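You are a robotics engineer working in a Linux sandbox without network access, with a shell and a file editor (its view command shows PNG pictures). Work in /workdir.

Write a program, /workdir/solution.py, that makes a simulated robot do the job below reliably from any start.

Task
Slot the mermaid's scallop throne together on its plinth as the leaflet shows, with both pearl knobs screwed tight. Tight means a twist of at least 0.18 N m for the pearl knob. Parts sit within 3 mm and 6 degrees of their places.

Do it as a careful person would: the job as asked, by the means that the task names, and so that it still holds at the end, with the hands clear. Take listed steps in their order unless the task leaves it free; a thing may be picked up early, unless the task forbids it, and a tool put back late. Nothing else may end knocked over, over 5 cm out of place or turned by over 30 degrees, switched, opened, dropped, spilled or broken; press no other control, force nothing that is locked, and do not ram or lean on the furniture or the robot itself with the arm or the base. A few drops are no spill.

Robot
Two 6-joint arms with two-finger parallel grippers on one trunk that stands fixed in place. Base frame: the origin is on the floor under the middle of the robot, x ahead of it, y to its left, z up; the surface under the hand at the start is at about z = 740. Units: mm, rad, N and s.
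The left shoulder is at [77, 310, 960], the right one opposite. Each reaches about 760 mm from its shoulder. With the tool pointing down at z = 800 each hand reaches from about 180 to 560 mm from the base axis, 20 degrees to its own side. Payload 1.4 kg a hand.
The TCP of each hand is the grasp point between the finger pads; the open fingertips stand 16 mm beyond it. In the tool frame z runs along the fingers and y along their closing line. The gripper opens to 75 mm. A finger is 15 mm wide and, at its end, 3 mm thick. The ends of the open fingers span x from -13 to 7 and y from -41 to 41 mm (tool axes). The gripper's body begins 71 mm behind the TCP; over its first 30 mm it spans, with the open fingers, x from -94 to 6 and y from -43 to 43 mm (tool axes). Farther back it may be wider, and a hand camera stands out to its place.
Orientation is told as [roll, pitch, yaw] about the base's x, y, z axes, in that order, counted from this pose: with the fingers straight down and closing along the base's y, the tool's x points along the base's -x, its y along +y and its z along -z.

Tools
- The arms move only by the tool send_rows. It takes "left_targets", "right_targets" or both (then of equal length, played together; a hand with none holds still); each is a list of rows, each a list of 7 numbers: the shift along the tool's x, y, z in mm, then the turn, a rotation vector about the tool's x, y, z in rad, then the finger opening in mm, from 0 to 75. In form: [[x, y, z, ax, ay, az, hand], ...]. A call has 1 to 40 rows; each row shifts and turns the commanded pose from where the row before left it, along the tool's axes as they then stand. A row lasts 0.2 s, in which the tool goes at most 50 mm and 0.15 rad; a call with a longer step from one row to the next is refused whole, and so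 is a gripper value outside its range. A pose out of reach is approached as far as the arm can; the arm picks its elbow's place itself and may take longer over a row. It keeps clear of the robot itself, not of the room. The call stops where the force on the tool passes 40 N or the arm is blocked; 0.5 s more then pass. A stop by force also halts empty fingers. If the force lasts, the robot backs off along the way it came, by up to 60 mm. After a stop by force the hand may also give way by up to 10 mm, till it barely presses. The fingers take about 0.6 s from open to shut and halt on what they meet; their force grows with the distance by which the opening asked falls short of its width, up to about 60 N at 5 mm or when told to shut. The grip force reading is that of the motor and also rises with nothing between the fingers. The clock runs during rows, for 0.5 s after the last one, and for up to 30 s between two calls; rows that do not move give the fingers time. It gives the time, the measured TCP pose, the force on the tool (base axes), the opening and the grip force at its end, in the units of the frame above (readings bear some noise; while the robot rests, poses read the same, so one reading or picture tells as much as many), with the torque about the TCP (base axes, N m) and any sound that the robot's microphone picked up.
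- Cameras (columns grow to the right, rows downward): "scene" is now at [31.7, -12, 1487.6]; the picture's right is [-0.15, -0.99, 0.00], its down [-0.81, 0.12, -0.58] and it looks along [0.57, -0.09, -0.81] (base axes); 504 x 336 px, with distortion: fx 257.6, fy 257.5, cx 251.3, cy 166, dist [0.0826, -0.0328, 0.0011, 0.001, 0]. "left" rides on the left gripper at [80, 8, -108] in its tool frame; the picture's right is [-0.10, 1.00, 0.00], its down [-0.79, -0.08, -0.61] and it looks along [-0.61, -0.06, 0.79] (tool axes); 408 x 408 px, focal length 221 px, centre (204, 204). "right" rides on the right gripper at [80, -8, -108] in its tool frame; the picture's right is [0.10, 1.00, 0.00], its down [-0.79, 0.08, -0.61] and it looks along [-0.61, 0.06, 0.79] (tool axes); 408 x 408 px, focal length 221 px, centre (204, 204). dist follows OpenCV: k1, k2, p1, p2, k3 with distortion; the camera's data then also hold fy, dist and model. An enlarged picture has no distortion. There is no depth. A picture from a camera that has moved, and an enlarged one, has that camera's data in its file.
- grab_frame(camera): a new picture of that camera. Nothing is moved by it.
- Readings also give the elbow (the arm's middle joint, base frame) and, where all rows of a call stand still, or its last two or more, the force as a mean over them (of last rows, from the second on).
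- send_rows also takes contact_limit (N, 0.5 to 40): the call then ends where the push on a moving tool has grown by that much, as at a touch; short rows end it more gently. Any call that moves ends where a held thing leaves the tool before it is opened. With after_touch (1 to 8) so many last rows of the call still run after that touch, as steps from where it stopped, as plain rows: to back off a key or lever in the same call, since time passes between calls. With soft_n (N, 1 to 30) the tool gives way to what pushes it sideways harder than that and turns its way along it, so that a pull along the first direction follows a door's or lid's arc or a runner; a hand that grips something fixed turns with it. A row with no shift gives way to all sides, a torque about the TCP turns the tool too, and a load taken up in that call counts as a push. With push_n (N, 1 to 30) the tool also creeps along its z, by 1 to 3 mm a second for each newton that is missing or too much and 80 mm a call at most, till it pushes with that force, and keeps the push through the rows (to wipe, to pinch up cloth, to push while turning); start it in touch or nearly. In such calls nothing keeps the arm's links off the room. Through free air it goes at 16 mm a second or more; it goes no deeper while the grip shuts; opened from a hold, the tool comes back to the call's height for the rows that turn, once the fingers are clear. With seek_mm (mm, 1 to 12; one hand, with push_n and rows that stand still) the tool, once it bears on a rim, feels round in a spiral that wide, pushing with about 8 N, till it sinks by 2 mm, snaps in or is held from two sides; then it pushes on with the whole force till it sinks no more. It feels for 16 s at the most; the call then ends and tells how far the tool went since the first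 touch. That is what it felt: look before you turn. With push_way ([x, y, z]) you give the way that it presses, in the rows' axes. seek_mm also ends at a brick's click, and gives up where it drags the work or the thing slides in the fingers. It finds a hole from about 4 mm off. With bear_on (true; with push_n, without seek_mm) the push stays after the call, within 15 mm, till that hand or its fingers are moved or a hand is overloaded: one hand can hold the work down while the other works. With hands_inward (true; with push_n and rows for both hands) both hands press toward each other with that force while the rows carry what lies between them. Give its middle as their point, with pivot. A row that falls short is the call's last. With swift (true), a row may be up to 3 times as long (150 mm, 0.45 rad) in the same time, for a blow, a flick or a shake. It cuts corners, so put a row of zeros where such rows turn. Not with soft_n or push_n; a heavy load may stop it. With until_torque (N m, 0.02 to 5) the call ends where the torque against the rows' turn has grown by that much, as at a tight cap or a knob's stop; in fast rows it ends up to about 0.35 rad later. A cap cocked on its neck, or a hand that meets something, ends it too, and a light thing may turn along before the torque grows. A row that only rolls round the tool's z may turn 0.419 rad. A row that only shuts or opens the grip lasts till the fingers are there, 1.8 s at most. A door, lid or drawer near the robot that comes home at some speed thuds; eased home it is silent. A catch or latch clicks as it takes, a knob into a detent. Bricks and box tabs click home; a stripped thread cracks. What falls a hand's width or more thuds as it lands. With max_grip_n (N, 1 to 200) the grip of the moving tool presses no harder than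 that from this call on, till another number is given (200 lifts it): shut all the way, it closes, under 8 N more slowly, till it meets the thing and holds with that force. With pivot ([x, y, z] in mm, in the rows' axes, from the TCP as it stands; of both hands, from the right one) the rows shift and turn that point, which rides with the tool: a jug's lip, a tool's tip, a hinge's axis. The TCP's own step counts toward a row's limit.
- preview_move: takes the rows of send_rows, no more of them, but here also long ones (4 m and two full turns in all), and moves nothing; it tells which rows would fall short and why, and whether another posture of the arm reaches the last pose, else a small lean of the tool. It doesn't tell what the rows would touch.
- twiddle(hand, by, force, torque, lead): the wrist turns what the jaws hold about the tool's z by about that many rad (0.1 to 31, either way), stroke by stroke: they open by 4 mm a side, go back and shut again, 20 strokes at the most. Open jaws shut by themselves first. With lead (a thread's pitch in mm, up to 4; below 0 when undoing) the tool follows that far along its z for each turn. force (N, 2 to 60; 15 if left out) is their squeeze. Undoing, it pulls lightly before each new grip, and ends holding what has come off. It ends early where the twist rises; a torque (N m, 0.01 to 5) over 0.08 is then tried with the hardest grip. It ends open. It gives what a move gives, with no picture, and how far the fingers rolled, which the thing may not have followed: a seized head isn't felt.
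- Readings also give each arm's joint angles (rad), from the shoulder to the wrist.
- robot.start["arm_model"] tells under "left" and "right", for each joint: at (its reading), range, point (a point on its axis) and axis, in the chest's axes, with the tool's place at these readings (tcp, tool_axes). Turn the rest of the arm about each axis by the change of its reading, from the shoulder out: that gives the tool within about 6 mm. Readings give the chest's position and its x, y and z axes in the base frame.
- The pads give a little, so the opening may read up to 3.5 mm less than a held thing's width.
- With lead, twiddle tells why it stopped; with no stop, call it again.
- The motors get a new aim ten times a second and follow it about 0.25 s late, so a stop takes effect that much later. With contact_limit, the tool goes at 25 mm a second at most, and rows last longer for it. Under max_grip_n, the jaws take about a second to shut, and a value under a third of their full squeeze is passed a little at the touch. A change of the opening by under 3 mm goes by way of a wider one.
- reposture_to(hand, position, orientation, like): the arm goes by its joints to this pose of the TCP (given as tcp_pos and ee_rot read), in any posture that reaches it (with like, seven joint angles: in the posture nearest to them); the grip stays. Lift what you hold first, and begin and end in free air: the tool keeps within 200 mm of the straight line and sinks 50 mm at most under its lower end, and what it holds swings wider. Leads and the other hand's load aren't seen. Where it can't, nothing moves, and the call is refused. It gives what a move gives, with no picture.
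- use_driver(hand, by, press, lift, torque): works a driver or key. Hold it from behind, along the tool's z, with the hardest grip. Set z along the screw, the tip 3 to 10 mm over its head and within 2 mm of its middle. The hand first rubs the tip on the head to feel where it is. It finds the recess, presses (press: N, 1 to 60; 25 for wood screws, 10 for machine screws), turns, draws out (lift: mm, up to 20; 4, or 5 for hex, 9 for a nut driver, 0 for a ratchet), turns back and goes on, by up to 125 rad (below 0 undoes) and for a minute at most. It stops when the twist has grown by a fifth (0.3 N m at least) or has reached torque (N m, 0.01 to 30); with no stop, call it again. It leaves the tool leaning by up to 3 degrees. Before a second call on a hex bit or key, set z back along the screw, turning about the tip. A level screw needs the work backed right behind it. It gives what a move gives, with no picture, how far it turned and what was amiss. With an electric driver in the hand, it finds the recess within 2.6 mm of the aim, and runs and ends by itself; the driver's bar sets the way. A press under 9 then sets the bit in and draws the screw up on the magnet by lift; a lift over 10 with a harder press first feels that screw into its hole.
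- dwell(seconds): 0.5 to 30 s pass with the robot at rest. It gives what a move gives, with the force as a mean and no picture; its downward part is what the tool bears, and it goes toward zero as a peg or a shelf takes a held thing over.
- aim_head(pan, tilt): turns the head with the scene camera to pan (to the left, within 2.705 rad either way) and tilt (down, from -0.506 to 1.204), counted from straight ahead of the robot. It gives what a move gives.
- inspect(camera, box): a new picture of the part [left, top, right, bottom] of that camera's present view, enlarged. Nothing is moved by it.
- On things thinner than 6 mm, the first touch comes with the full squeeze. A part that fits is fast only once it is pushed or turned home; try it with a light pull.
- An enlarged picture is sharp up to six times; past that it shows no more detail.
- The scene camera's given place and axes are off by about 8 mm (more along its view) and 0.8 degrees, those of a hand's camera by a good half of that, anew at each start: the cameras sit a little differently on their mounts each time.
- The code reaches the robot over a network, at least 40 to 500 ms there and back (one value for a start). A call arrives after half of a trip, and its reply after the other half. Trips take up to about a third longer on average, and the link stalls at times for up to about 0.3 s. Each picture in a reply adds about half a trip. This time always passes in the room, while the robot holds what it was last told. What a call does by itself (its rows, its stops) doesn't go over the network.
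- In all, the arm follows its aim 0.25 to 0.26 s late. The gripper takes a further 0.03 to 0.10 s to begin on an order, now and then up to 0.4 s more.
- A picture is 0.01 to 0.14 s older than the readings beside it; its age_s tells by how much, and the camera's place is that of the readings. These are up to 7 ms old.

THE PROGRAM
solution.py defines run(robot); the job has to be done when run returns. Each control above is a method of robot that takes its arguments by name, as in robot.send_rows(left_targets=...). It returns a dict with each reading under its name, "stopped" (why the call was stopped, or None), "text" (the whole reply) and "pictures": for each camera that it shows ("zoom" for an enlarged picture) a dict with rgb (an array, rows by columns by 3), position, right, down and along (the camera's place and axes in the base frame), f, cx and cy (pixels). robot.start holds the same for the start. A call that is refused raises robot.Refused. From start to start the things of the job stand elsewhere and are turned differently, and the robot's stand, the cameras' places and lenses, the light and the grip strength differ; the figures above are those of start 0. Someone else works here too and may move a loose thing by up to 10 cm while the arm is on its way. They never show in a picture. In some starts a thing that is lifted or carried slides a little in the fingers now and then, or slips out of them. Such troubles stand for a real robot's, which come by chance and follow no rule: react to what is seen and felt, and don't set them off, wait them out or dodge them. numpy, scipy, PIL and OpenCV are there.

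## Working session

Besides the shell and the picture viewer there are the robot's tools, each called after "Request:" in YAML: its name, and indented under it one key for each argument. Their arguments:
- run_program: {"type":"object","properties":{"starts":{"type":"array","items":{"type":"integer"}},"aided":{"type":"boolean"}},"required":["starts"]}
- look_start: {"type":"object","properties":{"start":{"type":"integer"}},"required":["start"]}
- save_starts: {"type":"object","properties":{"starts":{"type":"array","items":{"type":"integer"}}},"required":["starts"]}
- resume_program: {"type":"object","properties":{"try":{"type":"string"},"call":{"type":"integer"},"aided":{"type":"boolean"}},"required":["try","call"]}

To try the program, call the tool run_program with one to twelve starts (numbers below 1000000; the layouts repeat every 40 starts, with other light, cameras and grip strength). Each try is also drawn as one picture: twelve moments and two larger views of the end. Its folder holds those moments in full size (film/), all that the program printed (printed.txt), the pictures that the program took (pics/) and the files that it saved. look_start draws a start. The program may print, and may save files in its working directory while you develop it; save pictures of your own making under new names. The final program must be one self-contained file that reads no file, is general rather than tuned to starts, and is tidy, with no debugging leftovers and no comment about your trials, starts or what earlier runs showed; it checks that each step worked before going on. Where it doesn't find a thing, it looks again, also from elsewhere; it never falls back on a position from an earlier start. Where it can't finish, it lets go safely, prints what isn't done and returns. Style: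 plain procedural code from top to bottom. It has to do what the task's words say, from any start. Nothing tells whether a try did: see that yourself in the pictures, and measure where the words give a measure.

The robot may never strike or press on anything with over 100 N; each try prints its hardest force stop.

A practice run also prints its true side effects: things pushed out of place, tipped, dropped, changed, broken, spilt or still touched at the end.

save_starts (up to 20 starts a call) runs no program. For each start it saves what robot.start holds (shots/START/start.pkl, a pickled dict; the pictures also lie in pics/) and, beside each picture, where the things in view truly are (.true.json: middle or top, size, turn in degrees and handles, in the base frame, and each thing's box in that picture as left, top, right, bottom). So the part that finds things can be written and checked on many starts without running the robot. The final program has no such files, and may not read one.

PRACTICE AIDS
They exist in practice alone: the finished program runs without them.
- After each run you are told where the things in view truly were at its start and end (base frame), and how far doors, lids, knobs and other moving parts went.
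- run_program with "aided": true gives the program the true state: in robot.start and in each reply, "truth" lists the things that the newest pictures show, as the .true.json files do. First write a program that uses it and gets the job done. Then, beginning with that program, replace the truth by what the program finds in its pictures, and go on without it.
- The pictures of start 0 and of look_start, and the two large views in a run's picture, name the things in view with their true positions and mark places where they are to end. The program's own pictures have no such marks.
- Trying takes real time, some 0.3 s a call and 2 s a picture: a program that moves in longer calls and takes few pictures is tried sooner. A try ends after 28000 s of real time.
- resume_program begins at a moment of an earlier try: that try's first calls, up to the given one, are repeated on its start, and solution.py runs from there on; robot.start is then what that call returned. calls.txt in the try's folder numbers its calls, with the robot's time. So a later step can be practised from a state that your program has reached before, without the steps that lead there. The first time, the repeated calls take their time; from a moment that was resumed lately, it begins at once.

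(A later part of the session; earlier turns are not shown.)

```bash
cd /workdir && cat src/g_motion.py src/h_sight.py src/k_fit.py
```

```text
# ---------------------------------------------------------------- moving the arms
# An arm's aim is the pose, as read, that it was last told to take.

UP = np.array([0, 0, 1.])


def act(control, **arguments):
    ROBOT['reply'] = getattr(ROBOT['controls'], control)(**arguments)
    return ROBOT['reply']


def line(a, b, stride, least=1):
    """Poses from a to b, at most stride mm apart."""
    step = between(a, b)
    count = max(least, int(max(np.linalg.norm(step[:3]) / stride, np.linalg.norm(step[3:]) / .1)) + 1)
    return [nudged(a, step * (k + 1) / count) for k in range(count)]


def play(hand, aims, **options):
    """Leads an arm's aim through these poses, one a row; tells whether it ran to the end."""
    arm = ARMS[hand]
    rows = [[*to_step(inv(a) @ b).tolist(), float(arm['opening'])] for a, b in zip([arm['aim']] + aims, aims)]
    for first in range(0, len(rows), 40):
        if act('send_rows', **{hand + '_targets': rows[first:first + 40]}, **options)['stopped']:
            arm['aim'] = read_pose(hand)
            return False
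    arm['aim'] = aims[-1]
    return True


def grip(hand, opening):
    ARMS[hand]['opening'] = opening
    play(hand, [ARMS[hand]['aim']] * 2)


def lag(hand):
    """The step from the tool to its aim, which in free air is the joints' sag and friction."""
    return between(read_pose(hand), ARMS[hand]['aim'])


def glide(hand, pose, stride=15.):
    """Moves the tool straight to a true pose, with the lag that it has."""
    return play(hand, line(ARMS[hand]['aim'], nudged(as_read(hand, pose), lag(hand)), stride))


def shift(hand, step, stride=15.):
    """Moves the aim by a step in the base's axes."""
    aim = ARMS[hand]['aim']
    return play(hand, line(aim, nudged(aim, np.r_[step, np.zeros(6 - len(step))]), stride))


def settle(hand, pose, within=1.5, tries=3):
    """Makes up for the joints' sag and friction till the tool rests at a true pose."""
    for _ in range(tries):
        miss = between(tool_pose(hand), pose)
        if np.linalg.norm(miss * (1, 1, .6, 50, 50, 50)) < within:
            break
        shift(hand, .8 * miss)


def relax(hand):
    """Takes the load off the joints."""
    play(hand, line(ARMS[hand]['aim'], read_pose(hand), 15))


def pressing(hand, aim, force, point):
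    """The aim that makes the soft joints press with this force (N) at a point, while the tool stays where it is."""
    joints = solve(hand, aim)[0]
    wrench = np.r_[force, np.cross(point - aim[:3, 3], force)] / 1000
    return links(hand, joints + jacobian(hand, joints).T @ wrench / STIFFNESS)[-1]


def swing(hand, start, end, arc):
    """Poses by the joints from start to end, the shoulder raised by arc rad on the way."""
    a, b = solve(hand, np.array([start, end]))[0]
    count = 3
    while True:
        times = np.linspace(0, 1, count + 1)
        eased = times - .8 * np.sin(2 * np.pi * times) / (2 * np.pi)
        joints = a + np.outer(eased, b - a) + np.outer(np.sin(np.pi * times), arc * np.array([0, -1, -.3, .7, 0, 0]))
        poses = [start] + [links(hand, angles)[-1] for angles in joints[1:-1].clip(LOWEST + .02, HIGHEST - .02)] + [end]
        longest = (np.max([gap(*pair) for pair in zip(poses, poses[1:])], 0) / (48, 8.3)).max()
        if longest < 1:
            return poses[1:]
        count = int(count * longest) + 1


def outward(hand, point):
    ray = (point - shoulder(hand)) * (1, 1, 0)
    return ray / np.linalg.norm(ray)


def load(hand):
    """The shape of the gripper and what it holds."""
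    return joined([(claw(round(max(width(hand), ARMS[hand]['opening']))), np.eye(4))]
                  + [(form_of(name), THINGS[name]['pose']) for name in family(hand)[1:]])


def travel(hand, pose):
    """Takes the tool to a true pose by the shortest way that is clear."""
    form, room, ends = load(hand), obstacles(family(hand)), (ARMS[hand]['aim'], as_read(hand, pose))

    def room_at(aim):
        true = nudged(aim, arm_error(hand, aim))
        return min(clearance(form, true, room), over_table(form, true))

    exits = []
    for end in ends:
        least, across = min(room_at(end) - 2, 12), np.cross(outward(hand, end[:3, 3]), UP)
        ways = [(0, [], end)]
        for rise in (40, 80, 120):
            for lean in (0, .15, .3):
                top = nudged(end, np.r_[rise * UP, lean * across])
                way = line(end, top, 20)
                if leeway(hand, np.array(way)).min() > 5 and min(map(room_at, way)) > least:
                    ways.append((rise, way, top))
                    break
        exits.append(ways)
    best = None
    choices = sorted(product(*exits, (0, .15, .3, .5)), key=lambda choice: choice[0][0] + choice[1][0] + 400 * choice[2])
    for (_, way_out, start), (_, way_in, end), arc in choices:
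        middle, spare = swing(hand, start, end, arc), 0.
        floors = [(aim, room_at(aim) - 2) for aim in (start, end)]
        for aim in middle[:-1]:
            spare = min(spare, room_at(aim) - min(30, *[floor + .25 * gap(aim, near)[0] for near, floor in floors]))
            if best and spare <= best[0]:
                break
        else:
            best = spare, way_out + middle + way_in[-2::-1] + [ends[1]] * bool(way_in)
            if spare == 0:
                break
    if best[0] < -22 or leeway(hand, ends[1]) < 0:
        raise Trouble(f'the {hand} arm has no clear way')
    if not play(hand, best[1]):
        raise Trouble(f'the {hand} arm was stopped on its way')


def park(hand):
    """Takes an arm out of the way and out of the head camera's sight."""
    pose = pointing((260, -390 * SIDES[hand], 1130), 0, 35)
    if gap(tool_pose(hand), pose)[0] > 60:
        travel(hand, pose)


def other(hand):
    return 'left' if hand == 'right' else 'right'


# ---------------------------------------------------------------- looking with the hands' cameras

FINGER_OUTLINE = ((-43.3, 39.3, -29.5), (-29.4, 38.6, -12.8), (-17.3, 37.8, .7), (-5.2, 37.8, 14.5), (1.7, 37.7, 14.4),
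                  (5.5, 38.4, 15.8), (6, 40.6, 14.1), (5.7, 43, 1.8), (5.9, 45.3, -11.7), (6.3, 47.3, -17.7),
                  (6.3, 53.2, -31.5), (6.5, 60, -48.4))


def camera_mount(hand, picture):
    """Where a hand's camera sits on the tool, from its picture of the open fingers."""
    side = SIDES[hand]
    nominal = frame(79.6, -7.9 * side, -107.9, -37.75, 0, 90 - 5.6 * side)
    outlines = np.array(FINGER_OUTLINE[::-1]), np.array(FINGER_OUTLINE) * (1, -1, 1)
    edges = [edge(a, b, (1, 0, 0), (1, 0, 0), RIM, np.linalg.norm(a - b) / 4) for points in outlines
             for a, b in zip(points, points[1:])]
    view = make_view(picture['rgb'], nominal, picture['f'], picture['cx'], picture['cy'])
    pose, shares, _ = locate([view], dict(edges=np.vstack(edges), planes=[]), np.eye(4), (8, 8, 8, .5, .5, .5), [[]],
                             12, (0,), (-12, -6, 0, 6, 12))
    return inv(pose) @ nominal, shares[0]


def hand_view(hand, points, least=.3):
    return enlarged(hand, tool_pose(hand) @ ARMS[hand]['mount'], ARMS[hand]['lens'], points, least)


def spot(name, points):
    """Finds a board anew with the head camera, if enough of it shows; returns the view."""
    view, form, hiding = head_view(points), whole(name), blockers(family(name))
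    if edge_pixels(view, seen_edges(view, form, place(name), hiding), place(name))[3].sum() > 60:
        pose, shares, _ = locate([view], form, place(name), ON_TABLE, [hiding], 14, (-3, 0, 3))
        if shares[0] < .4:
            raise Trouble(f'the {name} is not where it was')
        put(name, flat(pose), None)
    return view


def sight(hand, names, points):
    """Finds boards with the hand's camera and learns from them where the hand truly is.

    Returns the view and whether it showed them.
    """
    view, anchor = hand_view(hand, points), place(names[0])
    form = joined([(whole(name), inv(anchor) @ place(name)) for name in names])
    hiding = [blockers([member for name in names for member in family(name)])]
    searches = [(14, (-3, 0, 3), (-6, 0, 6)), (50, (-8, -4, 0, 4, 8), (-25, -12, 0, 12, 25))]
    for search in searches[not ARMS[hand]['sightings']:]:
        pose = locate([view], form, anchor, FREE, hiding, *search)[0]
        pose, shares, spread = locate([view], form, pose, FREE, hiding)
        if shares[0] > .45 and spread[3:].max() < .8:
            view['pose'] = anchor @ inv(pose) @ view['pose']
            learn_error(hand, view['pose'] @ inv(ARMS[hand]['mount']))
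            return view, True
    return view, False


def study(hand, name, points):
    """The hand's and the head's view of a part of a board, which agree on where it is."""
    from_head = spot(name, points)
    from_hand, seen = sight(hand, [name], points)
    if not seen:
        raise Trouble(f'the {hand} camera does not find the {name}')
    return [from_hand, from_head]


def remeasure(name, views, spread, reach=5):
    """Measures how a thing lies on its holder; tells whether the views bear it out."""
    pose, shares, _ = locate(views, form_of(name), place(name), spread, [blockers([name])] * len(views), reach)
    if shares.max() > .4:
        put(name, pose, THINGS[name]['on'])
    return shares.max() > .4


def slides(reach, turn):
    """The ways in which a thing may have slid between the pads, in the tool's axes."""
    steps = range(-reach, reach + 1)
    return np.array([frame(x, 0, z, pitch=pitch) for x in steps for z in steps for pitch in range(-turn, turn + 1)])


SLIDES = slides(8, 12)


def in_hand(hand, name, views):
    """Measures how a thing lies in the fingers; returns the share of its edges that each view bears out."""
    tool, hiding = tool_pose(hand), blockers([name])
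    form = joined([(form_of(name), THINGS[name]['pose'])])
    edge_sets = [seen_edges(view, form, tool, hiding) for view in views]
    counts = [len(edges) for edges in edge_sets]
    votes = sum(support(view, edges, tool @ SLIDES) for view, edges in zip(views, edge_sets))
    pose, shares, _ = refine(views, edge_sets, tool, tool, (.7, .5, .7, .5, .7, .5))
    slid = tool @ SLIDES[votes.argmax()]
    moved, moved_shares, _ = refine(views, edge_sets, slid, slid, (1.5, .5, 1.5, .5, 1.5, .5))
    if (moved_shares - shares) @ counts > .03 * sum(counts):
        pose, shares = moved, moved_shares
    put(name, pose @ THINGS[name]['pose'], hand)
    return shares


# ---------------------------------------------------------------- fitting the parts
# The joints are too soft and sticky to hit a slot outright. So a part goes in tilted: its lowest corner lands in the
# opening, is pushed against the opening's sides, and only then is the part set upright and pressed home.

def gauge(hand, name, goal):
    """Measures a held part against the plinth and what stands on it."""
    solids = np.vstack(form_of(name)['solids'])
    points = np.vstack([carry(pose, block(*np.c_[solids.min(0) - (25, 40, 8), solids.max(0) + (25, 40, 5)].ravel()))
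                        for pose in (place(name), place('plinth') @ goal)])
    if in_hand(hand, name, study(hand, 'plinth', points)).max() < .35:
        raise Trouble(f'the {name} is not seen in the fingers')


def tilted(point, to, roll=0., pitch=0., yaw=0.):
    """A part's pose, from its place, that is turned and has a point of it at another."""
    return frame(*to, roll, pitch, yaw) @ frame(*-np.array(point, float))


def corner_stages(half, foot, depth, pitch, push, x, y):
    """For a foot that goes into a closed slot, with its corner at the signs x and y first."""
    point, corner = (half * x, 3 * y, foot), np.array([(half + .4) * x, 3.4 * y, foot + depth])

    def pose(along, across, z, share=1.):
        return tilted(point, corner - (along * x, across * y, -z), -8 * y * share, pitch * x * share)

    return point, [(pose(4.5, 3.4, 0), (0, 0, -2), None), (pose(4.5, 0, -1), (0, 2.5 * y, -2), 5),
                   (pose(0, 0, -4), (push * x, 1.2 * y, -2), 5), (pose(0, 0, -7, 0), (x, y, -3), 4)]


def rail_stages(x, y):
    """For a rail, which drops into the panels' notches first and then, one end after the other, over the panels."""
    point = (0, 3 * y, 0)
    return point, [(tilted(point, (-9 * x, 0, 30), -8 * y), (0, 0, -3), None),
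                   (tilted(point, (-9 * x, 3.4 * y, 28), -8 * y), (0, 2.5 * y, -3), 5),
                   (tilted(point, (-9 * x, 3.4 * y, 15)), (0, .5 * y, -2), 4),
                   (tilted(point, (-9 * x, 3 * y, 19), 0, -6 * x), (0, 0, -1), 4),
                   (tilted(point, (0, 3 * y, 17), 0, -6 * x), (2 * x, 0, -1.5), 12),
                   (tilted(point, (0, 3 * y, 12)), (0, 0, -1.5), 12),
                   (tilted(point, (0, 3 * y, 10)), (2 * x, 0, -1.5), 12),
                   (tilted(point, (0, 3 * y, 8)), (-2 * x, 0, -1.5), 12)]


def seat_stages(x):
    """For the seat, whose holes catch on the front of the posts' tips."""
    point, rise = (0, POSTS[0][1], 0), POST_TOP - 80
    return point, [(tilted(point, (0, point[1] - 3, rise), 8), (0, 0, -2), None),
                   (tilted(point, (0, point[1], rise - 1), 8), (.8 * x, 2.5, -2), 5),
                   (tilted(point, (0, point[1], rise - 3), 6), (-.8 * x, 2, -2), 5),
                   (tilted(point, (0, point[1], rise - 8)), (0, .5, -2), 4)]


def ways_in(name, goal):
    """The ways to fit a part: each a point of it, and stages of pose, force at that point and allowed miss."""
    kind, signs = kind_of(name), list(product((-1, 1), (-1, 1)))
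    if kind == 'panel':
        return [corner_stages(45, 0, 10, 3, 3, x, y) for x, y in signs]
    if kind == 'rail':
        return [rail_stages(x, -np.sign(goal[1, 3] * goal[1, 1])) for x in (-1, 1)]
    if kind == 'seat':
        return [seat_stages(x) for x in (-1, 1)]
    return [corner_stages(6, -TENON, TENON, 5, 2, x, y) for x, y in signs if x < 0 or kind == 'pink']


def comfort(hand, name, goal, way, room):
    tools = [place('plinth') @ goal @ pose @ inv(THINGS[name]['pose']) for pose, _, _ in way[1]]
    return (min(reach(hand, [frame(z=15) @ tool for tool in tools]).min(), 30)
            + 4 * min(clearance(claw(6), tool, room, 6.) for tool in tools))


def miss_of(name, goal):
    """The shift (mm) and the turn (degrees) of a part from its place."""
    step = to_step(inv(place('plinth') @ goal) @ place(name))
    return step[:3], np.degrees(step[3:])


def wiggle(hand, name, pose, point, sag, push):
    """Presses a part down while rocking it a little."""
    aims = []
    for k, angle in enumerate(np.arange(13) * np.pi / 3):
        size = min(1, (12 - k) / 3)
        rocked = pose @ tilted(point, point, size * np.sin(angle), size * np.cos(angle), .8 * size * np.sin(angle / 2))
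        aim = nudged(as_read(hand, rocked @ inv(THINGS[name]['pose'])), sag)
        aims += line((aims or [ARMS[hand]['aim']])[-1], pressing(hand, aim, -push * min(1, (k + 2) / 6) * UP, carry(pose, point)), 10)
    play(hand, aims)


def insert(hand, name, goal):
    """Works a held part into its place, trying one way after the other; returns the arm's sag there."""
    room = obstacles([name])
    ways = sorted(ways_in(name, goal), key=lambda way: -comfort(hand, name, goal, way, room))
    best = comfort(hand, name, goal, ways[0], room)
    ways = [way for way in ways if comfort(hand, name, goal, way, room) > best - 15]
    travel(hand, frame(z=32) @ place('plinth') @ goal @ ways[0][1][0][0] @ inv(THINGS[name]['pose']))
    gauge(hand, name, goal)
    for point, stages in (ways * 6)[:6]:
        bring(hand, name, frame(z=18) @ place('plinth') @ goal @ stages[0][0])
        bring(hand, name, frame(z=9) @ place('plinth') @ goal @ stages[0][0])
        gauge(hand, name, goal)
        home = place('plinth') @ goal
        for rise in (5, 3.5):
            bring(hand, name, frame(z=rise) @ home @ stages[0][0])
        sag = lag(hand)
        for pose, force, allowed in stages:
            bring(hand, name, home @ pose, 3, home[:3, :3] @ force, point, sag)
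            if allowed and abs(carry(inv(home) @ place(name), point) - carry(pose, point))[:2].max() > allowed:
                break
        else:
            wiggle(hand, name, home, (0, 0, point[2]) if name != 'seat' else (0, 0, 0), sag, 6)
            if miss_of(name, goal)[0][2] < 4:
                gauge(hand, name, goal)
                if miss_of(name, goal)[0][2] < 2 and abs(miss_of(name, goal)[0]).max() < 3:
                    return sag
        bring(hand, name, place(name), sag=sag)
        shift(hand, (0, 0, 12 + (stages[0][0] - inv(home) @ place(name))[2, 3]), 4)
    raise Trouble(f'the {name} does not go in')


def check_place(hand, name, goal):
    """Makes sure that a part that has been let go sits in its place."""
    put(name, place('plinth') @ goal, 'plinth')
    points = surround(name, 30)
    if not remeasure(name, study(hand, 'plinth', points), (2, 2, 2, 2, 2, 2)):
        raise Trouble(f'the {name} is not seen in its place')
    shifted, turned = miss_of(name, goal)
    if np.linalg.norm(shifted) > 2.6 or np.linalg.norm(turned) > 5.5:
        raise Trouble(f'the {name} is not quite in its place')


def fit(name):
    """Takes a part from where it is and fits it."""
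    option = final_grip(name, place(name), place('plinth'), obstacles([name]))
    if not option:
        raise Trouble(f'no hand can fit the {name}')
    _, hand, grip_pose, goal = option
    goal = inv(place('plinth')) @ goal
    take(hand, name, grip_pose)
    let_go(hand, name, 'plinth', insert(hand, name, goal))
    check_place(hand, name, goal)
```

```bash
cd /workdir && cat src/i_plan.py src/j_handle.py src/l_start.py src/m_knob.py
```

```text
# ---------------------------------------------------------------- how things are held and where they go

PAD = 8.
RIBS = (('purple 1', 3), ('purple 2', -3), ('orange 1', 2), ('orange 2', -2), ('yellow 1', 1), ('yellow 2', -1), ('pink 1', 0))
IN_PLATE_RACK = {name: frame(0, y, 8) for name, y in zip(('rail 1', 'rail 2', 'panel 1', 'panel 2'), ROWS)}
IN_RIB_RACK = {name: frame(x, y, 22.3, pitch=2 * (name != 'pink 1')) for name, x, y in (
    ('purple 1', -75, -63), ('orange 2', -75, -21), ('pink 1', -75, 21), ('orange 1', -75, 63),
    ('yellow 2', 25, -63), ('purple 2', 25, 21), ('yellow 1', 25, 63))}
KNOBS = ('knob 1', 'knob 2')

# The places on the plinth, in the leaflet's order; a part fits each of its places in any of the ways listed.
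PLACES = {'panel 1': [frame(-45, 0, 10, yaw=yaw) for yaw in (90, -90)],
          'panel 2': [frame(45, 0, 10, yaw=yaw) for yaw in (90, -90)],
          'rail 1': [frame(0, 28, 50, yaw=yaw) for yaw in (0, 180)],
          'rail 2': [frame(0, -28, 50, yaw=yaw) for yaw in (0, 180)],
          'seat': [frame(z=80)],
          **{name: [frame(*post, 87, yaw=yaw) for yaw in range(0, 360, 20)] for name, post in zip(KNOBS, POSTS)},
          **{name: [frame(21 * k, 40, 103, yaw=yaw) for yaw, fits in ((0, k >= 0), (180, k <= 0)) if fits] for name, k in RIBS},
          'cushion': [frame(0, -8, 87, yaw=yaw) for yaw in (0, 180)]}


def pinches(x, y, z, tilts, yaws=(0, 180)):
    """Poses of the tool with the middle of its pads at a point."""
    return [frame(x, y, z, pitch=tilt, yaw=yaw) @ DOWN @ frame(z=-PAD) for tilt in tilts for yaw in yaws]


def tilt_of(pose):
    return np.degrees(np.arccos(np.clip(-np.array(pose)[..., 2, 2], -1, 1)))


GRIPS = dict(panel=pinches(0, 0, 59, range(-30, 31, 10)), rail=pinches(0, 0, 21, range(-30, 31, 10)),
             seat=pinches(0, 40, 18, range(-20, 21, 10)), knob=pinches(0, 0, 11.5, (0,), range(0, 360, 15)),
             cushion=pinches(0, 0, 13, (0, -15, 15)),
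             **{colour: pinches(x + 2 * np.sin(np.radians(lean)), 0, z + 2, range(-40, 41, 5))
                for colour, (x, z, _, _, lean) in HEADS.items()})
FAR_GRIPS = dict(knob=GRIPS['knob'] + pinches(0, 0, 13, (25, 15, -15, -25, -35), range(0, 360, 15)),
                 cushion=[grip for x in (0, -22, 22) for grip in pinches(x, 0, 13, (15, 0, -15, -25, -35, -45))])
HANDLES = {'plinth': pinches(*POSTS[0], 56, (0, -15, -25, -35), range(0, 360, 15)),
           'yellow 2': pinches(13, 0, 48, range(-30, 31, 15)), 'pink 1': pinches(0, 0, 52, range(-30, 31, 15)),
           'rail 1': GRIPS['rail']}
THICKNESS = dict(seat=22, knob=26, cushion=54)
OPENINGS = dict(seat=44, knob=48, cushion=75)


def kind_of(name):
    return THINGS[name]['kind']


def later(name):
    return list(PLACES)[list(PLACES).index(name) + 1:]


def thickness(name):
    return THICKNESS.get(kind_of(name), 6)


def open_for(name):
    return OPENINGS.get(kind_of(name), 20)


def jaws_room(pose, opening, room):
    """How clear the gripper is at a pose and on its way down to it."""
    form = (claw if opening < 25 else gripper)(round(opening))
    return min(over_table(form, pose) + 3, *[clearance(form, frame(z=rise) @ pose, room, 8.) for rise in (0, 20, 45)])


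def best_grip(name, grips, goals=(), start=None, room=None):
    """The merit, hand, grip and goal that give the most reach and room at a thing's place and at one of its goals."""
    start, room = place(name) if start is None else start, room or obstacles(family(name))
    grips, options = np.array(grips), []
    for hand in SIDES:
        near = reach(hand, frame(z=20) @ start @ grips)
        for goal in list(goals) or [None]:
            far = near if goal is None else np.minimum(near, reach(hand, frame(z=30) @ goal @ grips))
            options += [(min(spare, 35) + .02 * spare - tilt_of(grip) ** 2 / 110, hand, grip, goal)
                        for spare, grip in zip(far, grips) if spare > 6]
    best = None
    for merit, hand, grip, goal in sorted(options, key=lambda option: -option[0]):
        if best and merit < best[0]:
            break
        gaps = [jaws_room(start @ grip, open_for(name), room)]
        if goal is not None and gaps[0] > 1:
            gaps.append(jaws_room(goal @ grip, thickness(name) + 7, room))
        merit -= 3 * sum(6 - min(room_left, 6) for room_left in gaps)
        if min(gaps) > 1 and (not best or merit > best[0]):
            best = merit, hand, grip, goal
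    return best


# ---------------------------------------------------------------- where to build

@lru_cache
def ground_plan(kind):
    """The corners and the sides of a shape as seen from above."""
    hull = ConvexHull(np.vstack(SHAPES[kind]['solids'])[:, :2])
    return np.c_[hull.points[hull.vertices], np.zeros(len(hull.vertices)), np.ones(len(hull.vertices))].T, hull.equations


def apart(name, poses, other_name, other_pose):
    """The gap on the table between a thing at each of the poses and another thing."""
    (corners, sides), (other_corners, other_sides) = ground_plan(kind_of(name)), ground_plan(kind_of(other_name))
    poses = inv(other_pose) @ np.array(poses)
    return np.maximum((other_sides @ (poses @ corners)[..., (0, 1, 3), :]).min(-1).max(-1),
                      (sides @ (np.linalg.inv(poses) @ other_corners)[..., (0, 1, 3), :]).min(-1).max(-1))


def beyond_table(name, poses):
    return (ROBOT['table'] @ (np.array(poses) @ ground_plan(kind_of(name))[0])[..., (0, 1, 3), :]).max((-1, -2))


def on_table(*skip):
    return [name for name, thing in THINGS.items() if thing['on'] is None and name not in skip]


def slide_path(start, goal, count=6):
    """A board's poses from start to goal; it goes sideways and turns where it is nearest to the robot."""
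    (x, y), turn = (goal - start)[:2, 3], wrap(heading(goal) - heading(start))
    shares = np.arange(1, count + 1) / count
    ahead, aside = (1 - (1 - shares) ** 1.4, shares ** 1.5) if x < 0 else (shares ** 1.4, 1 - (1 - shares) ** 1.5)
    return [frame(x * a, y * b) @ start @ frame(yaw=turn * b) for a, b in zip(ahead, aside)]


def cramp(name, paths, others):
    """By how many mm a board's paths come too near to other things, given with their poses."""
    worst = np.zeros(len(paths))
    for other_name, pose in others:
        wanted = np.minimum(apart(name, place(name), other_name, pose) + (-3, 0, 3, 6, 9, 12), 18)
        worst = np.maximum(worst, (wanted - apart(name, paths, other_name, pose)).max(-1))
    return worst


def ease(hand, poses, grips):
    """How comfortable each grip is on a thing at each of the poses."""
    spare = reach(hand, np.array(poses)[:, None] @ np.array(grips))
    return (np.minimum(spare, 40) - tilt_of(grips) ** 2 / 110).astype(np.float32)


def merits(plinths, racks, names):
    """For each pair of places of the plinth and the rib rack, the comfort of the hardest step."""
    worst = np.full((len(plinths), len(racks)), 40, np.float32)
    for name in names:
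        grips, best = GRIPS[kind_of(name)], np.full_like(worst, -999)
        if name in IN_RIB_RACK:
            room = [obstacle(form_of(rib), place(rib)) for rib in later(name) if rib in IN_RIB_RACK]
            grips = [grip for grip in grips if jaws_room(place(name) @ grip, open_for(name), room) > 2]
        for hand in SIDES:
            there = np.max([ease(hand, frame(z=30) @ plinths @ goal, grips) for goal in PLACES[name][:2]], 0)
            if name in IN_RIB_RACK:
                here = ease(hand, frame(z=20) @ racks @ IN_RIB_RACK[name], grips)
            else:
                here = ease(hand, [frame(z=20) @ place(name)], grips) + (999 if kind_of(name) in FAR_GRIPS else 10)
            for k in range(len(grips)):
                np.maximum(best, np.minimum(there[:, k, None], here[:, k]), out=best)
        worst = np.minimum(worst, best)
    return worst


def choices(name, goals, fixed):
    """Those of a board's goals that lie on the table and have a way to them, their paths and their costs."""
    start = place(name)
    goals = np.array([start] + goals)
    goals = goals[beyond_table(name, goals) < max(30, beyond_table(name, start) + 1)]
    paths = np.array([slide_path(start, goal) for goal in goals])
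    costs = 2 * cramp(name, paths, [(other_name, place(other_name)) for other_name in fixed])
    costs += np.minimum(2 * cramp(name, paths, [('cushion', place('cushion'))]), 12)
    costs[0] = -4
    costs += .15 * beyond_table(name, goals).clip(0) + np.array([gap(start, goal) for goal in goals]) @ (.03, .1)
    return goals[costs < 30], paths[costs < 30], costs[costs < 30]


def plan_places():
    """Where to draw the rib rack and then the plinth, so that the arms reach all that they have to."""
    x, y, yaw = *place('rib rack')[:2, 3], heading(place('rib rack'))
    fixed = on_table('rib rack', 'plinth', 'cushion', *KNOBS)
    racks, _, rack_costs = choices('rib rack', [frame(x - near, y + left, TABLE, yaw=yaw + turn) for near in range(15, 196, 15)
                                                for left in range(-150, 76, 15) for turn in range(-24, 37, 12)], fixed + ['plinth'])
    plinths, paths, costs = choices('plinth', [frame(x, y, TABLE, yaw=yaw) for x in range(290, 510, 12)
                                               for y in range(-240, 40, 12) for yaw in range(-120, -39, 10)], fixed)
    score = merits(plinths, racks, PLACES) - costs[:, None] - rack_costs
    best = -np.inf, None, None
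    for k in np.argsort(-score.max(0)):
        better = np.nonzero(score[:, k] > best[0])[0]
        if len(better):
            total = score[better, k] - 2 * cramp('plinth', paths[better], [('rib rack', racks[k])])
            best = max(best, (total.max(), plinths[better[total.argmax()]], racks[k]), key=lambda plan: plan[0])
    return best


def way_home():
    """A place near the rib rack's first one from which the last rib can still be taken."""
    home = ROBOT['rack home']
    goals = [frame(x, y) @ home @ frame(yaw=turn) for x in range(-32, 1, 8) for y in range(-24, 25, 8)
             for turn in range(-20, 21, 5) if np.hypot(x, y) < 33]
    goals, _, costs = choices('rib rack', goals, on_table('rib rack', 'cushion'))
    away = np.array([gap(home, goal) for goal in goals])
    score = merits(place('plinth')[None], goals, ['pink 1'])[0].clip(None, 22) - costs - away @ (.2, .2) - 999 * (away[:, 0] > 33)
    return goals[score.argmax()]


# ---------------------------------------------------------------- taking things up and moving them about the table

def approach(hand, name, grip_pose):
    """Brings the open fingers round a thing, which is found anew from just above."""
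    holder, kind = THINGS[name]['on'], kind_of(name)
    park(other(hand))
    ARMS[hand]['opening'] = open_for(name)
    rise = np.vstack(form_of(name)['solids'])[:, 2].max() - grip_pose[2, 3] + 42
    travel(hand, frame(z=rise) @ place(name) @ grip_pose)
    if holder:
        remeasure(name, study(hand, holder, surround(holder, 10)), (3, .5, .3, 2, 2, 1))
    elif name in BOARDS:
        study(hand, name, surround(name, 15))
    else:
        boards = [board for board in BOARDS if THINGS[board]['on'] is None]
        sight(hand, boards, surround(name, 250))
        if not remeasure(name, [hand_view(hand, surround(name, 25))], ON_TABLE[:5] + (10 * (kind != 'knob'),), 18):
            raise Trouble(f'the {name} is not where it was')
    pose = place(name) @ grip_pose
    glide(hand, frame(z=rise - 22) @ pose)
    settle(hand, frame(z=rise - 26) @ pose, 2.5, 2)
    glide(hand, pose, 6)
    settle(hand, pose)
    if gap(tool_pose(hand), pose)[0] > 5:
        raise Trouble(f'the fingers do not get round the {name}')


def holds(hand, name):
    return -4 < width(hand) - thickness(name) < 2.5


def take(hand, name, grip_pose):
    """Grips a thing and lifts it clear of its holder."""
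    approach(hand, name, grip_pose)
    grip(hand, 0)
    if not holds(hand, name):
        raise Trouble(f'the grip on the {name} failed')
    slid = to_step(inv(tool_pose(hand)) @ place(name) @ grip_pose) * (1, 0, 1, 0, 1, 0)
    THINGS[name].update(on=hand, pose=from_step(slid) @ inv(grip_pose))
    shift(hand, (0, 0, 32), 5)


def bring(hand, name, pose, stride=6., force=(0, 0, 0), point=(0, 0, 0), sag=None):
    """Aims to bring a held thing to a pose, and to press there with a force (N, base axes) at a point of it."""
    aim = nudged(as_read(hand, pose @ inv(THINGS[name]['pose'])), lag(hand) if sag is None else sag)
    play(hand, line(ARMS[hand]['aim'], pressing(hand, aim, np.array(force), carry(pose, point)), stride))
    if not holds(hand, name):
        raise Trouble(f'the {name} has slipped out of the fingers')


def let_go(hand, name, holder, sag):
    """Unloads the arm, opens the fingers a little and draws them up off the thing."""
    bring(hand, name, place(name), sag=sag)
    put(name, place(name), holder)
    grip(hand, min(thickness(name) + 8, 75))
    shift(hand, (0, 0, 45), 6)


def drag(name, goal, option, handle):
    """Slides a board to a goal by a handle: a thing that stands in it, or the board's own post."""
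    _, hand, grip_pose, _ = option
    approach(hand, handle, grip_pose)
    sag = lag(hand)
    grip(hand, 0)
    if not holds(hand, handle):
        raise Trouble(f'the grip on the {handle} failed')
    start = place(name)
    held = inv(start) @ tool_pose(hand)
    count = int(max(np.array(gap(start, goal)) / (8, 2.5))) + 2
    tools = [pose @ held for pose in [start] + slide_path(start, goal, count)]
    pull, aims = 7. if name == 'plinth' else 2.5, []
    for k, (before, tool) in enumerate(zip(tools, tools[1:])):
        way = (tool - before)[:3, 3]
        force = pull * min(1, (k + 1) / 3) * way / np.linalg.norm(way)
        aims += line((aims or [ARMS[hand]['aim']])[-1], pressing(hand, nudged(as_read(hand, tool), sag), force, tool[:3, 3]), 20)
    play(hand, aims)
    for _ in range(2):
        shift(hand, between(tool_pose(hand), tools[-1]) * (.8, .8, 0, 0, 0, .8), 5)
    relax(hand)
    put(name, flat(tool_pose(hand) @ inv(held)), None)
    grip(hand, open_for(handle))
    shift(hand, (0, 0, 85), 8)
    find_board(head_view(surround(name, 50)), name)


def find_board(view, name):
    """Finds a board that may have shifted and turned a good deal."""
    hiding, start = [blockers(family(name))], place(name)
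    fits = [locate([view], whole(name), start @ frame(yaw=turn), ON_TABLE, hiding, 45, (-3, 0, 3)) for turn in range(-27, 28, 9)]
    pose, shares, _ = max(fits, key=lambda fit: fit[1][0])
    if shares[0] < .4:
        raise Trouble(f'the {name} is not where it should be')
    put(name, flat(pose), None)


def draw_to(name, goal, handle, slack):
    """Draws a board to within slack (mm, degrees) of a goal."""
    for _ in range(3):
        if (np.array(gap(place(name), goal)) < slack).all():
            return
        relative = inv(place(name)) @ place(handle)
        option = best_grip(handle, HANDLES[handle], [goal @ relative], room=obstacles([handle]))
        if not option:
            raise Trouble(f'no hand can draw the {name}')
        drag(name, goal, option, handle)


def outlook(name, plinth, rack):
    """The obstacles as they will stand when it is a loose thing's turn."""
    earlier = [part for part in PLACES if name in later(part)]
    moved = [(form_of('plinth'), plinth)] + [(form_of(part), plinth @ PLACES[part][0]) for part in earlier]
    moved.append((form_of('rib rack'), place('rib rack')) if name == 'cushion' else (whole('rib rack'), rack))
    return obstacles([*earlier, name, 'plinth', *family('rib rack')]) + [obstacle(*part) for part in moved]


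def final_grip(name, start, plinth, room):
    return best_grip(name, GRIPS[kind_of(name)], [plinth @ goal @ leaning(name, goal) for goal in PLACES[name]], start, room)


def leaning(name, goal):
    """The cushion goes down with its front edge first, so that the fingers keep clear of the ribs."""
    if name != 'cushion':
        return np.eye(4)
    front = -goal[1, 1]
    return frame(y=27 * front) @ frame(roll=-12 * front) @ frame(y=-27 * front)


def lies_well(name, pose, plinth, room):
    option = final_grip(name, pose, plinth, room)
    return bool(option) and option[0] > 10


def stow(name, plinth, rack):
    """If need be, moves a loose thing out of the boards' ways, or to where a hand can take it up upright at its turn."""
    start, grips, now, then = place(name), FAR_GRIPS[kind_of(name)], obstacles([name]), outlook(name, plinth, rack)
    swept = [(board, pose) for board, goal in (('plinth', plinth), ('rib rack', rack))
             for pose in slide_path(place(board), goal) if gap(place(board), goal)[0] > 1]
    in_the_way = any(apart(name, start, board, pose) < min(apart(name, start, board, place(board)) - 4, 14) for board, pose in swept)
    if not in_the_way and (swept or lies_well(name, start, plinth, then)):
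        return
    spots = np.array([frame(x, y, TABLE) for x in range(240, 600, 20) for y in range(-460, 420, 20)])
    spots = spots[beyond_table(name, spots) < -15]
    others = swept + [(thing, place(thing)) for thing in on_table(name)] + [('rib rack', ROBOT['rack home'])]
    gaps = np.min([apart(name, spots, *thing) for thing in others], 0).clip(None, 60)
    spare = np.max([reach(hand, spots @ GRIPS['knob'][0]) for hand in SIDES], 0).clip(None, 60)
    order = np.argsort(.04 * np.linalg.norm((spots - start)[:, :3, 3], axis=1) - gaps - .3 * spare)
    option = None
    for k in order[gaps[order] > 12]:
        goals = [spots[k] @ frame(yaw=heading(start) + turn) for turn in (0, 30, -30, 60, -60, 90, -90)]
        goals = [goal for goal in goals if beyond_table(name, goal) < -10 and min(apart(name, goal, *thing) for thing in others) > 18]
        move = goals and best_grip(name, grips, goals, room=now)
        if move and lies_well(name, move[3], plinth, then):
            option = move
            break
        option = option or (in_the_way and move)
    if option:
        _, hand, grip_pose, goal = option
        take(hand, name, grip_pose)
        set_down(hand, name, goal)
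    elif in_the_way:
        raise Trouble(f'there is no place for the {name}')


def set_down(hand, name, goal):
    travel(hand, frame(z=35) @ goal @ inv(THINGS[name]['pose']))
    sight(hand, [board for board in BOARDS if THINGS[board]['on'] is None], carry(goal, block(-250, 250, -250, 250, 0, 50)))
    bring(hand, name, frame(z=10) @ goal)
    sag = lag(hand)
    bring(hand, name, goal, 3, (0, 0, -2.5), sag=sag)
    let_go(hand, name, None, sag)
    put(name, flat(place(name)), None)


# ---------------------------------------------------------------- the job

def set_up(robot):
    """Calibrates the cameras, finds all things and learns where the hands truly are."""
    ROBOT.update(controls=robot, reply=robot.start)
    for hand in SIDES:
        picture = robot.start['pictures'][hand]
        ARMS[hand] = dict(aim=read_pose(hand), opening=75, sightings=[], mount=camera_mount(hand, picture)[0], lens=picture)
    for hand in SIDES:
        park(hand)
    act('aim_head', pan=-.15, tilt=1.)
    ROBOT['lens'] = robot.grab_frame(camera='scene')['pictures']['scene']
    ROBOT['head'] = camera_pose(ROBOT['lens'])
    for name in BOARDS:
        THINGS[name] = dict(kind=name, on=None, pose=np.eye(4))
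    for holder, parts in (('plate rack', IN_PLATE_RACK), ('rib rack', IN_RIB_RACK)):
        THINGS.update({name: dict(kind=name[:-2], on=holder, pose=pose) for name, pose in parts.items()})
    chart = table_map()
    for name in BOARDS:
        put(name, board_on_map(chart, name)[0], None)
    chart['pose'] = level_head() @ chart['pose']
    THINGS['cushion'] = dict(kind='cushion', on=None, pose=cushion_on_map(chart))
    for name, pose in zip(KNOBS, knobs_on_map(chart)):
        THINGS[name] = dict(kind='knob', on=None, pose=pose)
    note_clutter(chart)
    for hand, name in (('right', 'plinth'), ('left', 'rib rack')):
        middle = place(name)[:3, 3]
        way = outward(hand, middle)
        travel(hand, pointing(middle - 90 * way + 200 * UP, np.degrees(np.arctan2(way[1], way[0])), 20))
        if not sight(hand, [name], surround(name, 40))[1]:
            raise Trouble(f'the {hand} camera does not find the {name}')
        park(hand)


def screw_on(hand, name, goal):
    """Sets a held knob on its post and screws it down."""
    travel(hand, frame(z=38) @ place('plinth') @ goal @ inv(THINGS[name]['pose']))
    gauge(hand, name, goal)
    for _ in range(4):
        for rise in (26, 18):
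            bring(hand, name, frame(z=rise) @ place('plinth') @ goal)
        gauge(hand, name, goal)
        home = place('plinth') @ goal
        for rise in (14, 12.5):
            bring(hand, name, frame(z=rise) @ home)
        sag = lag(hand)
        bring(hand, name, frame(z=8) @ home, 3, (0, 0, -3), sag=sag)
        act('twiddle', hand=hand, by=20., lead=1.5, torque=.25)
        ARMS[hand]['aim'] = read_pose(hand)
        return sag
```

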